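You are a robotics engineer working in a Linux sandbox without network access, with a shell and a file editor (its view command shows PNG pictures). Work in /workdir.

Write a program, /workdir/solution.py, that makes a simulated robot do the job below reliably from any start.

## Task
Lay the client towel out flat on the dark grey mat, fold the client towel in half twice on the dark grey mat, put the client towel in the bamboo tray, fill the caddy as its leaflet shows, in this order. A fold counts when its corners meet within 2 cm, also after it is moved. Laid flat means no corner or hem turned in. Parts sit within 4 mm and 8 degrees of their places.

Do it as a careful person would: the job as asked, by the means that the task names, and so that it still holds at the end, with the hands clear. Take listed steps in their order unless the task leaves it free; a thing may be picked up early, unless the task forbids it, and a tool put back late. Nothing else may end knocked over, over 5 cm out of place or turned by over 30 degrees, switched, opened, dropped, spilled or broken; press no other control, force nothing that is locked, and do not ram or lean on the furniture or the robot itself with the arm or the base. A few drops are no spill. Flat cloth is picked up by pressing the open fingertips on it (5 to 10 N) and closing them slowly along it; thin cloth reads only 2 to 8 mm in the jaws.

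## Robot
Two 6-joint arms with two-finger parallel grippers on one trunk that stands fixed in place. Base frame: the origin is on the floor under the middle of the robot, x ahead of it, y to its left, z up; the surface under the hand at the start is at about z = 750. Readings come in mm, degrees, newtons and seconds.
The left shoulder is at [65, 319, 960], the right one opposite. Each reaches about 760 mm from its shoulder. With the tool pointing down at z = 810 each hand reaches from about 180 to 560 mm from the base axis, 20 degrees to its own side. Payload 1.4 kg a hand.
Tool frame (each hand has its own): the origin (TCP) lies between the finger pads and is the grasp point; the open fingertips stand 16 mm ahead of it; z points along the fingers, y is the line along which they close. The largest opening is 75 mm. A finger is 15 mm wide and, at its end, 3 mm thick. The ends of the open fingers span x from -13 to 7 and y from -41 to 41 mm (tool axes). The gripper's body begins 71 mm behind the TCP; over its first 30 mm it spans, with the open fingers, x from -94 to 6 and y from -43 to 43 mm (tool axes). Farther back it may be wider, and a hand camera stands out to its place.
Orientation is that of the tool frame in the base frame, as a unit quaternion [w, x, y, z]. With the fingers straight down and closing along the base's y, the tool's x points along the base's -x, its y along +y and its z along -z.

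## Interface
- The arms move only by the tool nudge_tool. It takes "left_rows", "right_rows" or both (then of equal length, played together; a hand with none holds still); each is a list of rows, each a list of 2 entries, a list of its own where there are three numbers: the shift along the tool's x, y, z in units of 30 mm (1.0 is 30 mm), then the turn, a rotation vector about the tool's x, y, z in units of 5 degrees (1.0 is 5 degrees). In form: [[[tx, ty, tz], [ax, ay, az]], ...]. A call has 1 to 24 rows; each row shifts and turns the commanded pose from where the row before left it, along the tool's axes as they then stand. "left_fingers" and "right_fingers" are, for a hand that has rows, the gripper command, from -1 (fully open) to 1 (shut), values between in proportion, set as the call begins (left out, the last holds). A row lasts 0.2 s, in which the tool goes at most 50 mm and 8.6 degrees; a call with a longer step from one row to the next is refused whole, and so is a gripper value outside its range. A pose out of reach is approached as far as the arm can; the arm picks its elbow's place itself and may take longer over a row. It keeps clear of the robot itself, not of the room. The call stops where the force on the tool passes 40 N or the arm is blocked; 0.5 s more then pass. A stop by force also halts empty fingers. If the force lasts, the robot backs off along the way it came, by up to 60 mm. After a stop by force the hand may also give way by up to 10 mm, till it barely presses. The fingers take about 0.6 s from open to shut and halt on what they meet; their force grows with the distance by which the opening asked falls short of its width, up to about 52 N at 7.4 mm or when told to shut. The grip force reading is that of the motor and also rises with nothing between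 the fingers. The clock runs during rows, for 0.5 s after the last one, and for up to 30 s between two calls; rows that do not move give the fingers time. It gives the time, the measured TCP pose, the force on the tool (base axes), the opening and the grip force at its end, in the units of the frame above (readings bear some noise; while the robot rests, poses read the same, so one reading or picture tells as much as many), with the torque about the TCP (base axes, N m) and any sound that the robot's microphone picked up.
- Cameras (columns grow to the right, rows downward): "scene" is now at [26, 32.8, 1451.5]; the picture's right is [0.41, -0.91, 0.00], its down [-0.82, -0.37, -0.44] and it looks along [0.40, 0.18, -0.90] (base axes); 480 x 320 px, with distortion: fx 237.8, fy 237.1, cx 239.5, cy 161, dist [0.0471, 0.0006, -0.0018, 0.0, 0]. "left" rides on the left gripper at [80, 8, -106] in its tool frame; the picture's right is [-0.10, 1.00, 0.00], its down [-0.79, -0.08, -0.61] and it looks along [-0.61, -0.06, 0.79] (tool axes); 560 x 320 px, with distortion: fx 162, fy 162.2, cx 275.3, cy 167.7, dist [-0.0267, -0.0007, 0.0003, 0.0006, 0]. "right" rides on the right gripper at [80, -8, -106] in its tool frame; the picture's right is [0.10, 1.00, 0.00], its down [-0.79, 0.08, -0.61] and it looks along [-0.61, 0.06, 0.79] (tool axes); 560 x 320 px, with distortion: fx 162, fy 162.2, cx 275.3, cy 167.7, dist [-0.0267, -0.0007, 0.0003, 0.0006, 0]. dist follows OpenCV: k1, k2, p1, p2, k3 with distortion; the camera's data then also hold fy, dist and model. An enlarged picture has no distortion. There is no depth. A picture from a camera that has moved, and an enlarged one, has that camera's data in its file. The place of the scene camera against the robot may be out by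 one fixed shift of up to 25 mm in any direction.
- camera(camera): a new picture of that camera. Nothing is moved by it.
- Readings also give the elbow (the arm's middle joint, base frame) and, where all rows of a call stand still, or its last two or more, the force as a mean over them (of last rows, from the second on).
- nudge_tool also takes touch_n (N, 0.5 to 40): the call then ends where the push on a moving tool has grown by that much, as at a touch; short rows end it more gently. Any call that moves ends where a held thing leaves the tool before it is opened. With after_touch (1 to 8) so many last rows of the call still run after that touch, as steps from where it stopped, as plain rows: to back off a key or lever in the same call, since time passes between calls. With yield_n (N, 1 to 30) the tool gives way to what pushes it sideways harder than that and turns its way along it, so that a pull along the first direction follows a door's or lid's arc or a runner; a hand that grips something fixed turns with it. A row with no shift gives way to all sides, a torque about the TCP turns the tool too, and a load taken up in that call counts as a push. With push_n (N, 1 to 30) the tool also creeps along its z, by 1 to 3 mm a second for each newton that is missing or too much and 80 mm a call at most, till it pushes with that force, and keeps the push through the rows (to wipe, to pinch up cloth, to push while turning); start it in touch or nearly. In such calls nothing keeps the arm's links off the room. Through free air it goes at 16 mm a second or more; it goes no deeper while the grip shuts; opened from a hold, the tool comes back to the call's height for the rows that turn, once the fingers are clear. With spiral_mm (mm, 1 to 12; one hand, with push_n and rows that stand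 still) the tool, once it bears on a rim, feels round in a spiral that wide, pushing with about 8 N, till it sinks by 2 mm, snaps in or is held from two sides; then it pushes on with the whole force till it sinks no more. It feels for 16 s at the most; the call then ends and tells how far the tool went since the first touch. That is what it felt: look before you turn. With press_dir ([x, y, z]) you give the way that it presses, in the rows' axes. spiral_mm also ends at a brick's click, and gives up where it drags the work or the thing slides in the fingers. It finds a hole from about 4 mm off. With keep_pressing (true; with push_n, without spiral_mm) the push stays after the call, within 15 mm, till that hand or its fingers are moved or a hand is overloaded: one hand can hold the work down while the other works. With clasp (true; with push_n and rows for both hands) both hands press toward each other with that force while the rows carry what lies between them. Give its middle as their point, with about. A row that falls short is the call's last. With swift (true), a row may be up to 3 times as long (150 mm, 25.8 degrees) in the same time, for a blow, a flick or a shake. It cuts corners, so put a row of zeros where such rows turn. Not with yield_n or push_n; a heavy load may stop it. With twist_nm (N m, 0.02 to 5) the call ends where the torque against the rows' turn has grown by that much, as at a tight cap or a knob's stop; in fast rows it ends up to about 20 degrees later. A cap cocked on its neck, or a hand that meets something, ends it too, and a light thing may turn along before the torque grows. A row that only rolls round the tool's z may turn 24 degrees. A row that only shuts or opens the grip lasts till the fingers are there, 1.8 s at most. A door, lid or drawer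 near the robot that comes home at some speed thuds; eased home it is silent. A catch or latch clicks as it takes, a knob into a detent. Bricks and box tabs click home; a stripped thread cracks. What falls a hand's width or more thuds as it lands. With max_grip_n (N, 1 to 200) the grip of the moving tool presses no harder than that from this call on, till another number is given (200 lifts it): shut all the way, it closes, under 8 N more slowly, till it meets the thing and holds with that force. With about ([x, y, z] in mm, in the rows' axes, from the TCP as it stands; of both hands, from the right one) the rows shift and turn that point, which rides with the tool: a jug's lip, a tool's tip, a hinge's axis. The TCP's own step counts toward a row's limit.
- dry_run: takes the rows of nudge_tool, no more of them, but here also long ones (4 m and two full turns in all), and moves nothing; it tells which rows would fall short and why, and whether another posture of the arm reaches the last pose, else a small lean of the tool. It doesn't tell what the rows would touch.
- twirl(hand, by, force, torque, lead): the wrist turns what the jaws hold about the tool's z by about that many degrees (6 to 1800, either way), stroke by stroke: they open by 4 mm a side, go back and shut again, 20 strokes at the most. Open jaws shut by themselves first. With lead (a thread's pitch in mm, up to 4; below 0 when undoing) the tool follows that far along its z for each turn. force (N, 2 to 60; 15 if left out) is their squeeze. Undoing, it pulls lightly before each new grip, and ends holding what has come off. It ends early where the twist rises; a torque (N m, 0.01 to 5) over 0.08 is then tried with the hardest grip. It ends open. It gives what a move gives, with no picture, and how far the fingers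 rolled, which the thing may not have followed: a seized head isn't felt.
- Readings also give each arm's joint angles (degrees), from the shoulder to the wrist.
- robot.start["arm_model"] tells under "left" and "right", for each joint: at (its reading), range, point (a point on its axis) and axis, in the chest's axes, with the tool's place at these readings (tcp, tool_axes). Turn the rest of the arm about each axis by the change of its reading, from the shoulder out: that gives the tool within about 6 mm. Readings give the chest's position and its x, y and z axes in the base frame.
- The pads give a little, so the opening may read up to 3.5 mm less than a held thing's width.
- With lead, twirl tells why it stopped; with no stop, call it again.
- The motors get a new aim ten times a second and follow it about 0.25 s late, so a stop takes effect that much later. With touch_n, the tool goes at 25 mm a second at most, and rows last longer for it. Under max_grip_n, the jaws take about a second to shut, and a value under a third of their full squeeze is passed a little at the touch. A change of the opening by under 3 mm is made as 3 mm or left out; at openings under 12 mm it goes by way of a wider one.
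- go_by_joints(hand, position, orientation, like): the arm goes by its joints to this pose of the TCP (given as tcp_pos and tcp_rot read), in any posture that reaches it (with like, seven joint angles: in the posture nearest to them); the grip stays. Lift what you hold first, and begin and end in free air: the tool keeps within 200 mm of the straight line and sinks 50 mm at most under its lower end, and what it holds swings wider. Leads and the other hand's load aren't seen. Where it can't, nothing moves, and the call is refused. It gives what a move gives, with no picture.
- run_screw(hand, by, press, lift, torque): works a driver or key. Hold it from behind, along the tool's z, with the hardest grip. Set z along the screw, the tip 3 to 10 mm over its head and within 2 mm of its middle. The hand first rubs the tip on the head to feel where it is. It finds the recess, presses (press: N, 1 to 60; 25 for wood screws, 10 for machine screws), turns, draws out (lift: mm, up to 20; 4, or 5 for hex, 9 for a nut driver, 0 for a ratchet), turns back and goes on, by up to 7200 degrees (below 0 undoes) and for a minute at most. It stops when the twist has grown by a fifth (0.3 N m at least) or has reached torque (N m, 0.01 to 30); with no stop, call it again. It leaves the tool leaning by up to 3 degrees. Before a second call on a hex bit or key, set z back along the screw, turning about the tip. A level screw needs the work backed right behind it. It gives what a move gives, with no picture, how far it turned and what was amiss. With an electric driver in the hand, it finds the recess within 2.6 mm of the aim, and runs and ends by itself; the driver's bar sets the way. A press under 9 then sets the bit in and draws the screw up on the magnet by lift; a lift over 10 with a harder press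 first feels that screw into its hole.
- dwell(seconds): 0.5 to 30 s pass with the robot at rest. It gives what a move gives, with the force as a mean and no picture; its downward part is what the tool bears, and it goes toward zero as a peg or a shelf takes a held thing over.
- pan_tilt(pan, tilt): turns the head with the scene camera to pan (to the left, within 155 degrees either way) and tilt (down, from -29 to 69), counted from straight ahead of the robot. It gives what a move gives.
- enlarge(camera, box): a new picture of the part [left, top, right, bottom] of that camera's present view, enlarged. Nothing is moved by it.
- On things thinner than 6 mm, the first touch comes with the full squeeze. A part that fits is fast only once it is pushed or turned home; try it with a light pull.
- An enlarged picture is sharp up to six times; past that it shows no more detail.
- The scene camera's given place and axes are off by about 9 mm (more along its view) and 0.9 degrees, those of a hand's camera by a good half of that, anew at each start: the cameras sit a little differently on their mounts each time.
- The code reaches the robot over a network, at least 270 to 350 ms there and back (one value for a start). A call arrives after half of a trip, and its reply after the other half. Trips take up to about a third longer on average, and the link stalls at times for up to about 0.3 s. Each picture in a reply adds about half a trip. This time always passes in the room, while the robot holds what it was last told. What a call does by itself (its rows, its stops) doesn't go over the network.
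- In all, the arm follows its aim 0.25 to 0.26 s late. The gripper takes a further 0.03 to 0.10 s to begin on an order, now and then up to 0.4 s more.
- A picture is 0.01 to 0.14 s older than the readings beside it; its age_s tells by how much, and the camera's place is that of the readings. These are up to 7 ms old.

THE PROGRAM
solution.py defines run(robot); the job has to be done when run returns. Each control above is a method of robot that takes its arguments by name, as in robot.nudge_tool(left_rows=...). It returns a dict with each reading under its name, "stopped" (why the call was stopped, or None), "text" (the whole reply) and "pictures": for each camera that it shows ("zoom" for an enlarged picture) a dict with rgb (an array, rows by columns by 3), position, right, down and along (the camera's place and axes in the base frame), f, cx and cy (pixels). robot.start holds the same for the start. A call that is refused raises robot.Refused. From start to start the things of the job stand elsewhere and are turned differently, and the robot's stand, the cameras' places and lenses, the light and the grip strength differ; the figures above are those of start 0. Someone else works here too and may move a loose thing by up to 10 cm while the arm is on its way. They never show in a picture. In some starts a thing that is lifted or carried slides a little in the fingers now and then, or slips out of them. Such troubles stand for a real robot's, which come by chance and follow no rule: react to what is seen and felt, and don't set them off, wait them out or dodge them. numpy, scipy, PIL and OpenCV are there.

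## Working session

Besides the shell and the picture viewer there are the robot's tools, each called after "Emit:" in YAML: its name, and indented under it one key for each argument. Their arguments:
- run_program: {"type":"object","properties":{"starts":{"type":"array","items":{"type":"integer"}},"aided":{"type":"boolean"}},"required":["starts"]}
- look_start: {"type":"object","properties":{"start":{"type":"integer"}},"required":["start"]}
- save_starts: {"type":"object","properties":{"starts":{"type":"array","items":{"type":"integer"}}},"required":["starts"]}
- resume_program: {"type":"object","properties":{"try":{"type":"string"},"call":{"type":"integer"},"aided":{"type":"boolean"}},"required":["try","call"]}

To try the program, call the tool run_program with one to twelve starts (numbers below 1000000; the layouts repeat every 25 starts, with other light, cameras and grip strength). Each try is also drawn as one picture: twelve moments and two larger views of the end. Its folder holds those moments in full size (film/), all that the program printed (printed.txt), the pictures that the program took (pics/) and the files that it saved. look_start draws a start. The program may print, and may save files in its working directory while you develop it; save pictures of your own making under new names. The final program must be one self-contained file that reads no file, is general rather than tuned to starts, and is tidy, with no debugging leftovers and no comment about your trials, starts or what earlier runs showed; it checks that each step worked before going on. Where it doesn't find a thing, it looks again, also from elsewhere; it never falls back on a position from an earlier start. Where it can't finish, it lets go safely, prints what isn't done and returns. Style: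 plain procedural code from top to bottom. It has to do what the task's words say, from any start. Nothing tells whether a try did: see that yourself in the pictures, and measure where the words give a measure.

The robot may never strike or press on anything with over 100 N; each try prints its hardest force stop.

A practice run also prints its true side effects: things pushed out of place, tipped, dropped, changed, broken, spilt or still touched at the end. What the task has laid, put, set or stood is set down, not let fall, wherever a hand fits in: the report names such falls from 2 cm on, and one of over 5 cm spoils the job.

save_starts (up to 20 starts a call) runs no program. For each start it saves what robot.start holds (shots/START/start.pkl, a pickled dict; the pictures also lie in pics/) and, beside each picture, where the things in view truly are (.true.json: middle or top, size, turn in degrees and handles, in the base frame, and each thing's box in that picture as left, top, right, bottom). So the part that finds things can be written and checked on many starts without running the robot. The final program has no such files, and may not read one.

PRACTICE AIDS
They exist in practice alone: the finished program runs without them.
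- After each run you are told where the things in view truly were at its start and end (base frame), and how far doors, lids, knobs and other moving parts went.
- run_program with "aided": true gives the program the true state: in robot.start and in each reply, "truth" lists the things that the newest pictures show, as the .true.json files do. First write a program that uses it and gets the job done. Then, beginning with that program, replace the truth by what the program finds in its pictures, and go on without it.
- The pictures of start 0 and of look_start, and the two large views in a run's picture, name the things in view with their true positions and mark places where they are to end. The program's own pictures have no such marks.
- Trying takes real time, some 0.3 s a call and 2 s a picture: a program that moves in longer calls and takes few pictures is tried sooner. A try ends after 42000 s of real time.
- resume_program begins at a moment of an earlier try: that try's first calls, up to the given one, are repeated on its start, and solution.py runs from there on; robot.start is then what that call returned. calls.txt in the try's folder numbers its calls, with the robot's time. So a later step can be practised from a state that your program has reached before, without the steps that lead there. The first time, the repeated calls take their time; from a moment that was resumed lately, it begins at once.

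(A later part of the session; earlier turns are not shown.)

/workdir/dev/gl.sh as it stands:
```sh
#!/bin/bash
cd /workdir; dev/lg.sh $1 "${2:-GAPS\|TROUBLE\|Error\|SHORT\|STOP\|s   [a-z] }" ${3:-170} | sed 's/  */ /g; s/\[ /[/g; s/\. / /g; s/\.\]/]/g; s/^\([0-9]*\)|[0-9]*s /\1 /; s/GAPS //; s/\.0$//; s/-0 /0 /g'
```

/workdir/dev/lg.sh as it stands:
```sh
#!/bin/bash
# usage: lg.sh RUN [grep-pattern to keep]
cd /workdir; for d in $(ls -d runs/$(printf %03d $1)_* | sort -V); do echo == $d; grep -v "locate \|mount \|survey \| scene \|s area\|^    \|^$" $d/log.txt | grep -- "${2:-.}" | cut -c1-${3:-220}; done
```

```bash
cd /workdir && for s in 30 34; do echo == $s; grep -n "TROUBLE\|STOP\|SHORT\|pinch\|LAY\|FLAT?" runs/076_start$s/log.txt | awk '!/SHORT/ || !seen[substr($0, index($0,"SHORT"), 60)]++' | cut -c1-210 | sed 's/  */ /g' | head -48; done
```

```text
== 30
65:82|157s FLAT? [187. 134.1 364.7 114. 386. 208.6 180.3 216.2] [178.8 97. 205.9 82.3] [False, False, False, True] 30.17 -3.27
68:91|178s pinch left [388. 157.3 766. ] [19.4 0. 0. ] [-0.1 -0. 8.2] [-0.7 -0.1 6.3] shut [-5.3 2.3 6.4] w 2.9
72:106|220s pinch right [394.7 64. 765.8] [53. 6. 8.] [-0.7 -1.1 3.3] [-1.7 -2.1 0.9] shut [-0.6 -1.4 1. ] w 7.8
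76:132|270s FLAT? [294. -43.3 309.8 -33.1 269.9 437.9 241.8 417.6] [ 18.8 472.7 34.7 463.8] [True, False, True, False] 127.41 55.27
78:132|270s LAY corners True
80:140|289s pinch right [374. 89.7 766. ] [-21.4 0. 0. ] [0.6 1.1 5.5] [-0.1 0.6 2.4] shut [-7.9 -7.6 2.3] w 6.5
82:149|313s pinch left [265.6 420.8 766. ] [-87.6 0. 0. ] [-1.7 -0.2 0.6] [-1.8 -0.1 0.2] shut [0.5 0.7 0.2] w 3.9
83:150|317s SHORT ['right hand out of reach, approached as far as the arm can: row 16 (row 16: joint 4 at its end (1 is at the shoulder); short by 18.0 mm and 2.0 degrees)']
88:177|371s FLAT? [232.4 -5.4 348.5 -43.7 235.5 419.5 215.1 391.7] [122.3 476.8 34.5 397.4] [False, True, False, False] 41.58 55.69
91:184|393s pinch left [231.8 399.9 766. ] [-88. 0. 0.] [-3.8 -0.4 0.8] [-3.8 -0.4 0.5] shut [ 0.2 0.5 -0.5] w 3.1
95:199|436s pinch right [327.4 74.7 766. ] [19.6 0. 0. ] [-0.1 -1.7 0.2] [-0.3 -2.1 -0.9] shut [-0.6 -2.2 -1.1] w 8.3
99:226|492s FLAT? [292.7 -58.6 422.3 67.9 247.9 406.5 235.7 395.8] [181.2 380.9 16.2 458. ] [False, True, True, False] 38.92 70.64
101:226|492s LAY corners True
104:236|519s pinch right [400.6 74.7 765.8] [-14.7 9.7 -2.5] [1.8 0.4 2.4] [ 1.8 1.8 -1.4] shut [ 1.2 0.8 -1. ] w 5.5
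106:244|544s pinch left [250.4 387.6 766. ] [-65.8 0. 0. ] [-1.2 -0.8 0.7] [-1.2 -0.1 0.5] shut [1.7 1. 0.2] w 6.0
110:271|602s FLAT? [198.1 33.3 486.9 49.2 441.5 325.7 201.9 378.6] [289.2 280.2 245.4 345.3] [True, True, False, False] 21.86 -21.08
112:271|602s LAY corners False
114:277|620s SHORT ["right hand out of reach, approached as far as the arm can: row 5 (row 5: the arm would meet the robot's body; short by 4.0 mm and 0.0 degrees)"]
126:288|632s TROUBLE an arm cannot follow its way
129:295|646s FLAT? [197.3 33.1 486.5 48.8 441.9 325.3 202.2 379. ] [289.6 280.1 245.6 345.9] [True, True, False, False] 21.93 -20.32
131:295|646s LAY corners False
145:312|676s TROUBLE an arm cannot follow its way
148:319|690s FLAT? [197.5 33.1 486.5 48.8 441.2 325.9 202.3 379.1] [289.4 280.8 244.8 346. ] [True, True, False, False] 22.02 -20.5
151:326|709s pinch left [428.5 310.4 766. ] [47.8 0. 0. ] [-0.9 0.2 6.2] [-1.4 -0.2 4.8] shut [-3. -1.4 3.7] w 9.4
155:341|747s pinch right [409.8 108.4 765. ] [47.8 13.4 14.8] [-0.1 0.3 19. ] [ 1.6 2.2 11.1] shut [3.3 3.7 3.3] w 3.6
159:367|797s FLAT? [288.5 -41.3 297.2 -48.7 464.8 285. 208.2 319.9] [ 11.4 373.4 258.9 370. ] [False, False, True, True] 48.68 60.68
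161:367|797s LAY corners True
163:374|815s pinch right [300.4 -29.2 766. ] [77.9 0. 0. ] [ 1.3 -0.1 1.6] [ 0.9 -0.4 -0.2] shut [0.6 0.1 0.2] w 3.1
165:382|834s pinch left [445.6 279.2 766. ] [16.8 0. 0. ] [2.4 0.6 2.4] [1.8 0.2 0.7] shut [2.8 0.2 1.3] w 2.6
169:407|886s FLAT? [249.4 30.6 451.9 133. 494.4 369.1 206.8 381.4] [226.9 239.9 287.9 353.4] [False, False, True, True] 39.82 -18.62
172:414|908s pinch left [257.1 47.8 766. ] [-100. 0. 0.] [-1. 1.4 2.1] [-1.1 1.7 0.8] shut [-0.6 1.4 1.2] w 3.9
176:430|952s pinch right [380.5 24. 766. ] [64.3 0. 0. ] [-0.4 -2.3 2.1] [-0.1 -1.7 -0.1] shut [ 1.4 -1.6 0.6] w 5.7
180:456|1002s FLAT? [269.6 -53.2 425.8 55.8 261.6 405.4 241.1 411.3] [190.5 386.3 21.3 465.4] [True, False, False, False] 42.12 65.24
182:456|1002s LAY corners True
184:464|1026s pinch right [407.9 68. 765.8] [-19.1 9.5 -3.3] [1.7 2.1 2.4] [-0.1 1.3 -0.3] shut [ 0. -0.4 -0. ] w 6.5
186:472|1046s pinch left [250.6 393.7 766. ] [-61.8 0. 0. ] [-1.8 0.4 0.8] [-2. 1.2 0.4] shut [-0.6 2.1 0.2] w 3.9
190:497|1106s FLAT? [184. 28.1 314.8 -22.4 444.5 352.7 226.7 432. ] [140.2 396.9 231.8 406.1] [False, True, True, False] 26.63 34.43
193:505|1130s pinch left [235.3 416.1 766. ] [-87.8 0. 0. ] [-2.2 -1.2 0.7] [-2.3 -1.3 0.3] shut [-4.2 -0.6 -0.5] w 3.1
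198:523|1173s pinch right [338.5 51.3 766. ] [48.7 0. 0. ] [0.3 1.4 5.8] [0.4 0.9 3.3] shut [-0. 0.5 3.3] w 7.5
202:550|1229s FLAT? [262.3 -52.2 441.5 58. 458.2 253.5 238. 397.9] [210.3 196.3 263.4 450.8] [False, False, True, False] 38.74 64.23
204:550|1229s LAY corners True
206:559|1254s pinch right [425.9 70.3 766. ] [161.7 0. 0. ] [1.3 1.1 6.3] [0.9 0. 2.7] shut [ 2.3 -5. 2.8] w 4.7
208:567|1276s pinch left [248.1 383.7 766. ] [-81. 0. 0.] [-1.9 -0.1 0.3] [-2.1 -0.2 0. ] shut [-1.8 0. -0.2] w 3.6
210:571|1293s STOP stopped in row 24 (right hand): the arm was blocked; the commanded pose is now the measured one
211:574|1302s TROUBLE a move was stopped: stopped in row 24 (right hand): the arm was blocked; the commanded pose is now the measured one
212:577|1308s STOP stopped in row 3 (right hand): the arm was blocked; the commanded pose is now the measured one
== 34
63:78|152s FLAT? [177.9 83.4 400.8 199.2 362.1 259.8 172.3 141.8] [251.2 71.9 223.5 58.7] [True, False, True, False] 49.88 -7.4
66:85|174s pinch left [381.9 221.6 766. ] [16.1 0. 0. ] [ 0.3 -0. 1.7] [ 0.1 -0. 0.1] shut [0.2 0.7 0.7] w 5.4
70:101|213s pinch right [387.1 -90.6 766. ] [41.7 0. 0. ] [0.3 1. 2. ] [0.2 0.6 0.4] shut [0.4 0.7 0.7] w 6.8
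74:127|264s FLAT? [ 232.4 -147.9 242.1 -156.5 477.8 151.8 226. 306.8] [ 13. 388. 295.7 454.7] [False, False, True, True] 29.96 58.38
76:127|264s LAY corners True
78:133|284s pinch right [ 250.4 -139.4 766. ] [59.2 0. 0. ] [-2. -1. 1.] [-2.3 -1.5 -0.2] shut [-1.7 -1.3 0.2] w 6.6
81:145|308s pinch left [458.6 146.3 766. ] [15.8 0. 0. ] [ 2. -0.3 1.4] [1.9 0.4 0.4] shut [0.9 0.5 0. ] w 2.4
85:170|359s FLAT? [ 171.1 -41.8 351.5 -111.9 465.4 257.2 204.6 288.8] [193.5 386.2 262.7 332.4] [True, True, False, True] 48.82 15.67
87:170|359s LAY hem True
89:177|381s pinch right [336.4 -83.9 766. ] [72.6 0. 0. ] [ 1.3 -0.4 5.3] [ 0.9 -0.5 4.3] shut [ 1.7 -1.7 4.6] w 8.7
91:186|404s pinch left [442.9 239.5 766. ] [-107.4 0. 0. ] [1. 1. 5.6] [0.5 0.5 3.9] shut [4.8 1.4 4.9] w 5.1
97:213|460s FLAT? [222.8 -85.5 505.8 -84.4 489.4 305. 249.6 311. ] [282.9 389.7 239.9 397.4] [True, True, True, True] 16.28 -9.13
99:213|460s LAY corners True
101:220|477s pinch right [489.9 -70. 765.9] [-44.8 3.5 -3.5] [0.4 0.7 4.1] [-0.4 0.9 1. ] shut [0.6 1.8 0.8] w 2.7
103:230|503s pinch left [475.8 290.4 766. ] [-110.2 0. 0. ] [-0.3 0.2 5.4] [-1.1 0.8 3.2] shut [-3.7 3.5 5. ] w 10.5
107:257|562s FLAT? [201.6 -70.4 460.1 -79.3 452.8 316.8 204.2 308.8] [258.6 396.1 248.8 379.2] [True, True, True, True] 16.77 -15.02
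109:257|562s LAY hem True
111:266|583s pinch right [435.3 -56.8 766. ] [91.2 0. 0. ] [-0. -0.6 5.9] [-0.2 -0.6 4.3] shut [ 1.6 -0.8 3.6] w 3.7
113:274|605s pinch left [429.9 294. 766. ] [-88.8 0. 0. ] [-1.2 -0.2 5.5] [-1.6 -0.2 4. ] shut [-3.4 1.4 4.7] w 3.9
119:301|671s FLAT? [224.2 -67.8 492.2 -78.1 521.2 313.3 250.3 328. ] [268.3 392.5 271.3 396.6] [True, True, True, True] 17.81 -15.61
121:301|671s LAY corners True
123:309|694s pinch right [479.8 -62.5 766. ] [-51.5 0. 0. ] [0.4 1.1 4. ] [-1. 1.2 1.3] shut [2. 2.1 1.3] w 4.1
125:318|717s pinch left [506.3 300. 766. ] [-105.4 0. 0. ] [-0.6 -1.2 5.8] [-1.5 -0.6 3.8] shut [-5.6 2.6 4.3] w 4.8
129:344|771s FLAT? [205.6 -72.3 461.9 -82.5 464.4 313.1 223.1 310.5] [256.5 395.6 241.3 383.2] [False, True, True, True] 14.92 -11.75
131:344|771s LAY hem True
133:355|794s pinch right [436.3 -59.3 766. ] [89.6 0. 0. ] [1.3 0.8 6.9] [1. 0.2 3.7] shut [ 4.6 -0.8 4.2] w 2.6
135:363|816s pinch left [440.1 290.2 766. ] [-90.4 0. 0. ] [-1. 0.9 5.9] [-1.5 0.5 4. ] shut [0.9 1.4 4.1] w 3.9
141:390|881s FLAT? [220.1 -68.7 496.3 -79.2 515.6 311.6 251.9 328. ] [276.4 391.2 264.2 397.9] [True, True, True, True] 9.46 -14.47
144:399|910s pinch left [500.7 298.3 766. ] [-108.4 0. 0. ] [-0.8 1.9 5.3] [-1. 2.3 3.6] shut [-4.8 6.1 4. ] w 7.7
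148:413|947s pinch right [316.7 -84.8 766. ] [43.6 0. 0. ] [-1.4 -0.7 2.6] [-1.6 -0.8 0.8] shut [-1.7 -0.3 1.1] w 4.2
152:439|1000s FLAT? [ 258.6 -158.4 485.6 12.5 463.2 170.8 260.2 337.2] [284.1 159.9 262.4 495.6] [False, True, True, False] 42.31 60.61
154:439|1000s LAY corners True
157:447|1022s pinch right [461.6 18.4 765. ] [-9.7 19.7 -3.4] [-1.2 0. 4.8] [-2.1 -0.5 1.6] shut [0.6 1.3 1.9] w 2.7
159:455|1044s pinch left [266. 319.9 766. ] [-85.5 0. 0. ] [-1.1 1. 0.7] [-1.4 1. 0.3] shut [0.3 1.1 0.3] w 3.2
161:467|1073s STOP stopped in row 5 (left hand): the arm was blocked; the commanded pose is now the measured one
162:467|1073s TROUBLE a move was stopped: stopped in row 5 (left hand): the arm was blocked; the commanded pose is now the measured one
165:478|1096s FLAT? [212.9 -70.5 470.9 -75.7 451.4 321.8 206.9 314.9] [258. 398. 244.5 385.4] [True, True, True, True] 12.27 -18.38
167:478|1096s LAY hem True
170:488|1118s pinch right [445.3 -53.9 766. ] [92.8 0. 0. ] [ 0.6 -0.9 6.8] [ 0.3 -1.4 3.7] shut [ 1.4 -2.4 3.8] w 3.4
172:495|1143s pinch left [427.2 297.6 766. ] [-87.2 0. 0. ] [-0.6 0.5 5.9] [-1. 0.7 4.2] shut [-2.4 2.9 5.2] w 5.1
178:521|1202s FLAT? [217.3 -64.4 497.1 -67.7 523.2 320.1 230.8 333.6] [279.8 388.7 292.8 398.2] [True, True, True, True] 7.49 -25.93
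182:530|1223s pinch right [362.9 -47.3 766. ] [88.1 0. 0. ] [-0.8 -0.9 5.8] [-1. -1.3 4. ] shut [ 1.3 -2. 4.3] w 3.7
184:538|1246s pinch left [375. 308.2 766. ] [-91.9 0. 0. ] [-1.6 1.2 5.2] [-1.8 1.4 4. ] shut [1.5 2.9 3.9] w 3.9
192:566|1307s pinch left [331.6 -38.7 766. ] [3.9 0. 0. ] [-0.9 0.1 8.6] [-0.7 0.7 6.6] shut [-3.3 1.4 6.8] w 9.5
```

```bash
cd /workdir && dev/gl.sh 76 "FRAME\|GAPS fold1" 130 | grep -v "^==" | cut -c1-110; sed -n 120,346p src/p2_vision.py | grep -n "def \|\"\"\"" | cut -c1-170; sed -n '/^def fit_hand/,/^def fit_camera_mount/p' src/p2_vision.py | head -60
```

```text
436 fold1 [261 440] [-7 7] [-4 12] [6 -384] z [3 8 17 3] max 391
436 FRAME fold1 [334.4 256.4] [158.8 407.1] 0.85
467 FRAME fold2 [331 336] [161.9 212 ] -0
524 FRAME tray [346.3 -223.6] [156.5 204 ] -1.46 [341.4 -228.6 86 ]
417 fold1 [323 447] [-9 2] [-6 1] [-6 -386] z [3 6 13 4] max 388
417 FRAME fold1 [388.7 245.4] [159.8 402.7] -0.63
449 FRAME fold2 [385.9 318.4] [162.6 200.5] 1.9
506 FRAME tray [413.8 -229.1] [159.4 203.9] -0.89 [396.7 -228.9 88.3]
413 fold1 [308 442] [-8 0] [-1 1] [5 -386] z [3 10 21 3] max 387
413 FRAME fold1 [380.9 253.5] [159 403.1] 0.81
445 FRAME fold2 [373.7 330.8] [159.1 208.4] 0.84
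503 FRAME tray [406.8 -220.6] [158.1 207.9] 0.54 [394.8 -226.6 86.2]
428 fold1 [266 408] [18 15] [-9 15] [15 -388] z [3 8 15 3] max 403
428 FRAME fold1 [346.3 224.1] [156.6 410.6] 1.32
459 FRAME fold2 [341.6 302.5] [164.3 209.2] 1.79
536 FRAME tray [368.5 -222.9] [157 205.8] 0.0 [355.6 -231.5 88.1]
556 fold1 [274 312] [-8 2] [-13 2] [15 -388] z [3 8 15 3] max 390
556 FRAME fold1 [347.3 123.6] [162.5 405.9] 1.03
590 FRAME fold2 [342 207] [166 206] 0
383 fold1 [311 433] [-8 4] [-4 2] [9 -384] z [6 14 16 3] max 388
383 FRAME fold1 [382.2 246.6] [160.7 401 ] 0.7
415 FRAME fold2 [374.5 332.5] [157 209] -0.01
494 FRAME tray [389.7 -226.2] [156.6 207.9] -1.19 [387 -231.6 87.8]
327 fold1 [294 463] [-9 1] [-31 7] [21 -388] z [3 9 3 3] max 390
327 FRAME fold1 [361.3 274.7] [160.8 405 ] -0.24
361 FRAME fold2 [364.6 356.5] [177 206.9] 0.04
442 FRAME tray [373.2 -223.1] [158.6 211.3] 1.32 [370.9 -230.5 87 ]
319 fold1 [290 410] [-10 -3] [-11 -4] [5 -389] z [3 10 11 3] max 394
319 FRAME fold1 [356.1 215.8] [161.6 402.8] 0.88
351 FRAME fold2 [356.8 297.6] [167.6 207.7] -2.05
430 FRAME tray [379.8 -232.8] [153.6 201.6] 0.0 [368.6 -230.4 87.5]
1:def rectangle_rim(size, spacing, inset):
2:    """Points along the sides of a rectangle, with their outward normals."""
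12:def rim_of(name):
13:    """The edges of a flat thing in its own frame, with outward normals, and the height at which they lie."""
29:def search_flat(view, name, yaws, cell, band):
30:    """Search the table for a flat thing by its outline. Gives (x, y, yaw) and the share of the outline that fits."""
50:def frame_of(name, place):
51:    """A flat thing's place is (x, y, yaw), a part's place is its pose."""
55:def find_edges(view, camera_pose, name, place, reach):
56:    """Look across a thing's expected edges for the real ones: points in its own frame, their pixels and normals."""
89:def fit_edges(views, setting, covariance, reaches):
90:    """Find the change that lays things' edges on those in pictures taken from one place.
93:    that the pictures set for it (weights, values) and the number of edge points that fit, for each thing."""
97:    def misfits(state, edges):
119:def match_regions(view, mean, covariance):
120:    """Roughly find the arm's error: the table's regions must fall on pixels of their own colour."""
126:    def misfit(state):
140:def fit_hand(view):
141:    """Fit the arm's error to the flat things in a hand's picture: the number of edge points that fit, the error, its equations."""
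158:def locate_hand(view):
159:    """Fix the pose of a hand's picture, and learn the arm's error from it. Gives the number of edge points that fit."""
167:def best_of(matches):
171:def fit_scene_camera(views):
172:    """Correct the scene camera's pose by the known shapes of the mat, the caddy and the tray."""
173:    def setting(change):
188:def map_regions(view):
189:    """Keep points of the mat, the bare table, the tray and the caddy, as the scene camera sees them."""
199:def fit_camera_mount(view, width):
200:    """Find how a hand's camera sits off its given place from the two fingertips in its picture."""
221:    def misfit(change):
def fit_hand(view):
    """Fit the arm's error to the flat things in a hand's picture: the number of edge points that fit, the error, its equations."""
    hand, reading = view["camera"], view["reading"]
    mean, covariance = expected_error(hand, reading)
    places, fits = {name: S[name] for name in RIMS if name in S["regions"]}, []
    starts = [(mean, (7, 5, 4, 3))]
    if np.trace(covariance[:3, :3]) > 200:
        rough = mean + match_regions(view, mean, covariance)
        starts += [(rough, (7, 5, 4, 3)), (rough, (14, 11, 8, 6, 4, 3))]
    for start, reaches in starts:
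        change, (weights, values), counts = fit_edges(
            [view], lambda change: (offset(reading, start + change) @ S["mount"][hand], places), 4 * covariance, reaches)
        surprise = (start + change - mean) @ np.linalg.solve(covariance, start + change - mean)
        fits.append((sum(counts.values()) * (surprise < 40), start + change, (weights, values + weights @ start)))
    note("locate", hand, mean, best_of(fits)[1] - mean, [int(fit[0]) for fit in fits], int(surprise))  # dev
    return best_of(fits)


def locate_hand(view):
    """Fix the pose of a hand's picture, and learn the arm's error from it. Gives the number of edge points that fit."""
    count, error, equations = fit_hand(view)
    if count >= 30:
        learn_error(view["camera"], view["reading"], *equations)
        view["pose"] = offset(view["reading"], error) @ S["mount"][view["camera"]]
    return count


def best_of(matches):
    return max(matches, key=lambda match: match[0], default=(0.0, None))


def fit_scene_camera(views):
    """Correct the scene camera's pose by the known shapes of the mat, the caddy and the tray."""
    def setting(change):
        return offset(views[0]["pose"], change), {"mat": S["mat"], "caddy": S["caddy"] + change[6:9], "tray": S["tray"] + change[9:]}

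    doubts = np.diag([20, 20, 20, 1, 1, 1.5, 10, 10, 3, 10, 10, 3])
    change, _, counts = fit_edges(views, setting, doubts ** 2, (12, 9, 6, 4, 3, 3))
    note("scene", change, counts)  # dev
    if counts["mat"] < 50 or counts["caddy"] < 100 or counts["tray"] < 25:
        return False
    camera_pose, places = setting(change)
    S.update(places, scene_fix=camera_pose @ np.linalg.inv(given_pose(views[0])))
    for view in views:
        view["pose"] = camera_pose
    return True


def map_regions(view):
    """Keep points of the mat, the bare table, the tray and the caddy, as the scene camera sees them."""
    S["regions"] = {}
    for name, around, size, z, spacing in (("mat", "mat", MAT_SIZE, TABLE_Z, 16), ("tray", "tray", TRAY_SIZE, TRAY_Z, 12),
                                           ("table", "mat", np.add(MAT_SIZE, 56), TABLE_Z, 8),
                                           ("caddy", "caddy", CADDY_SIZE, CADDY_Z, 6)):
        x, y = np.meshgrid(*(np.linspace(3 - side / 2, side / 2 - 3, int(side / spacing)) for side in size))
        points = apply(flat_pose(S[around], z), at_height(np.c_[x.ravel(), y.ravel()], 0))
        S["regions"][name] = points[shows(view, sample(view["image"], project(view, points)), name)]


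def fit_camera_mount(view, width):
```

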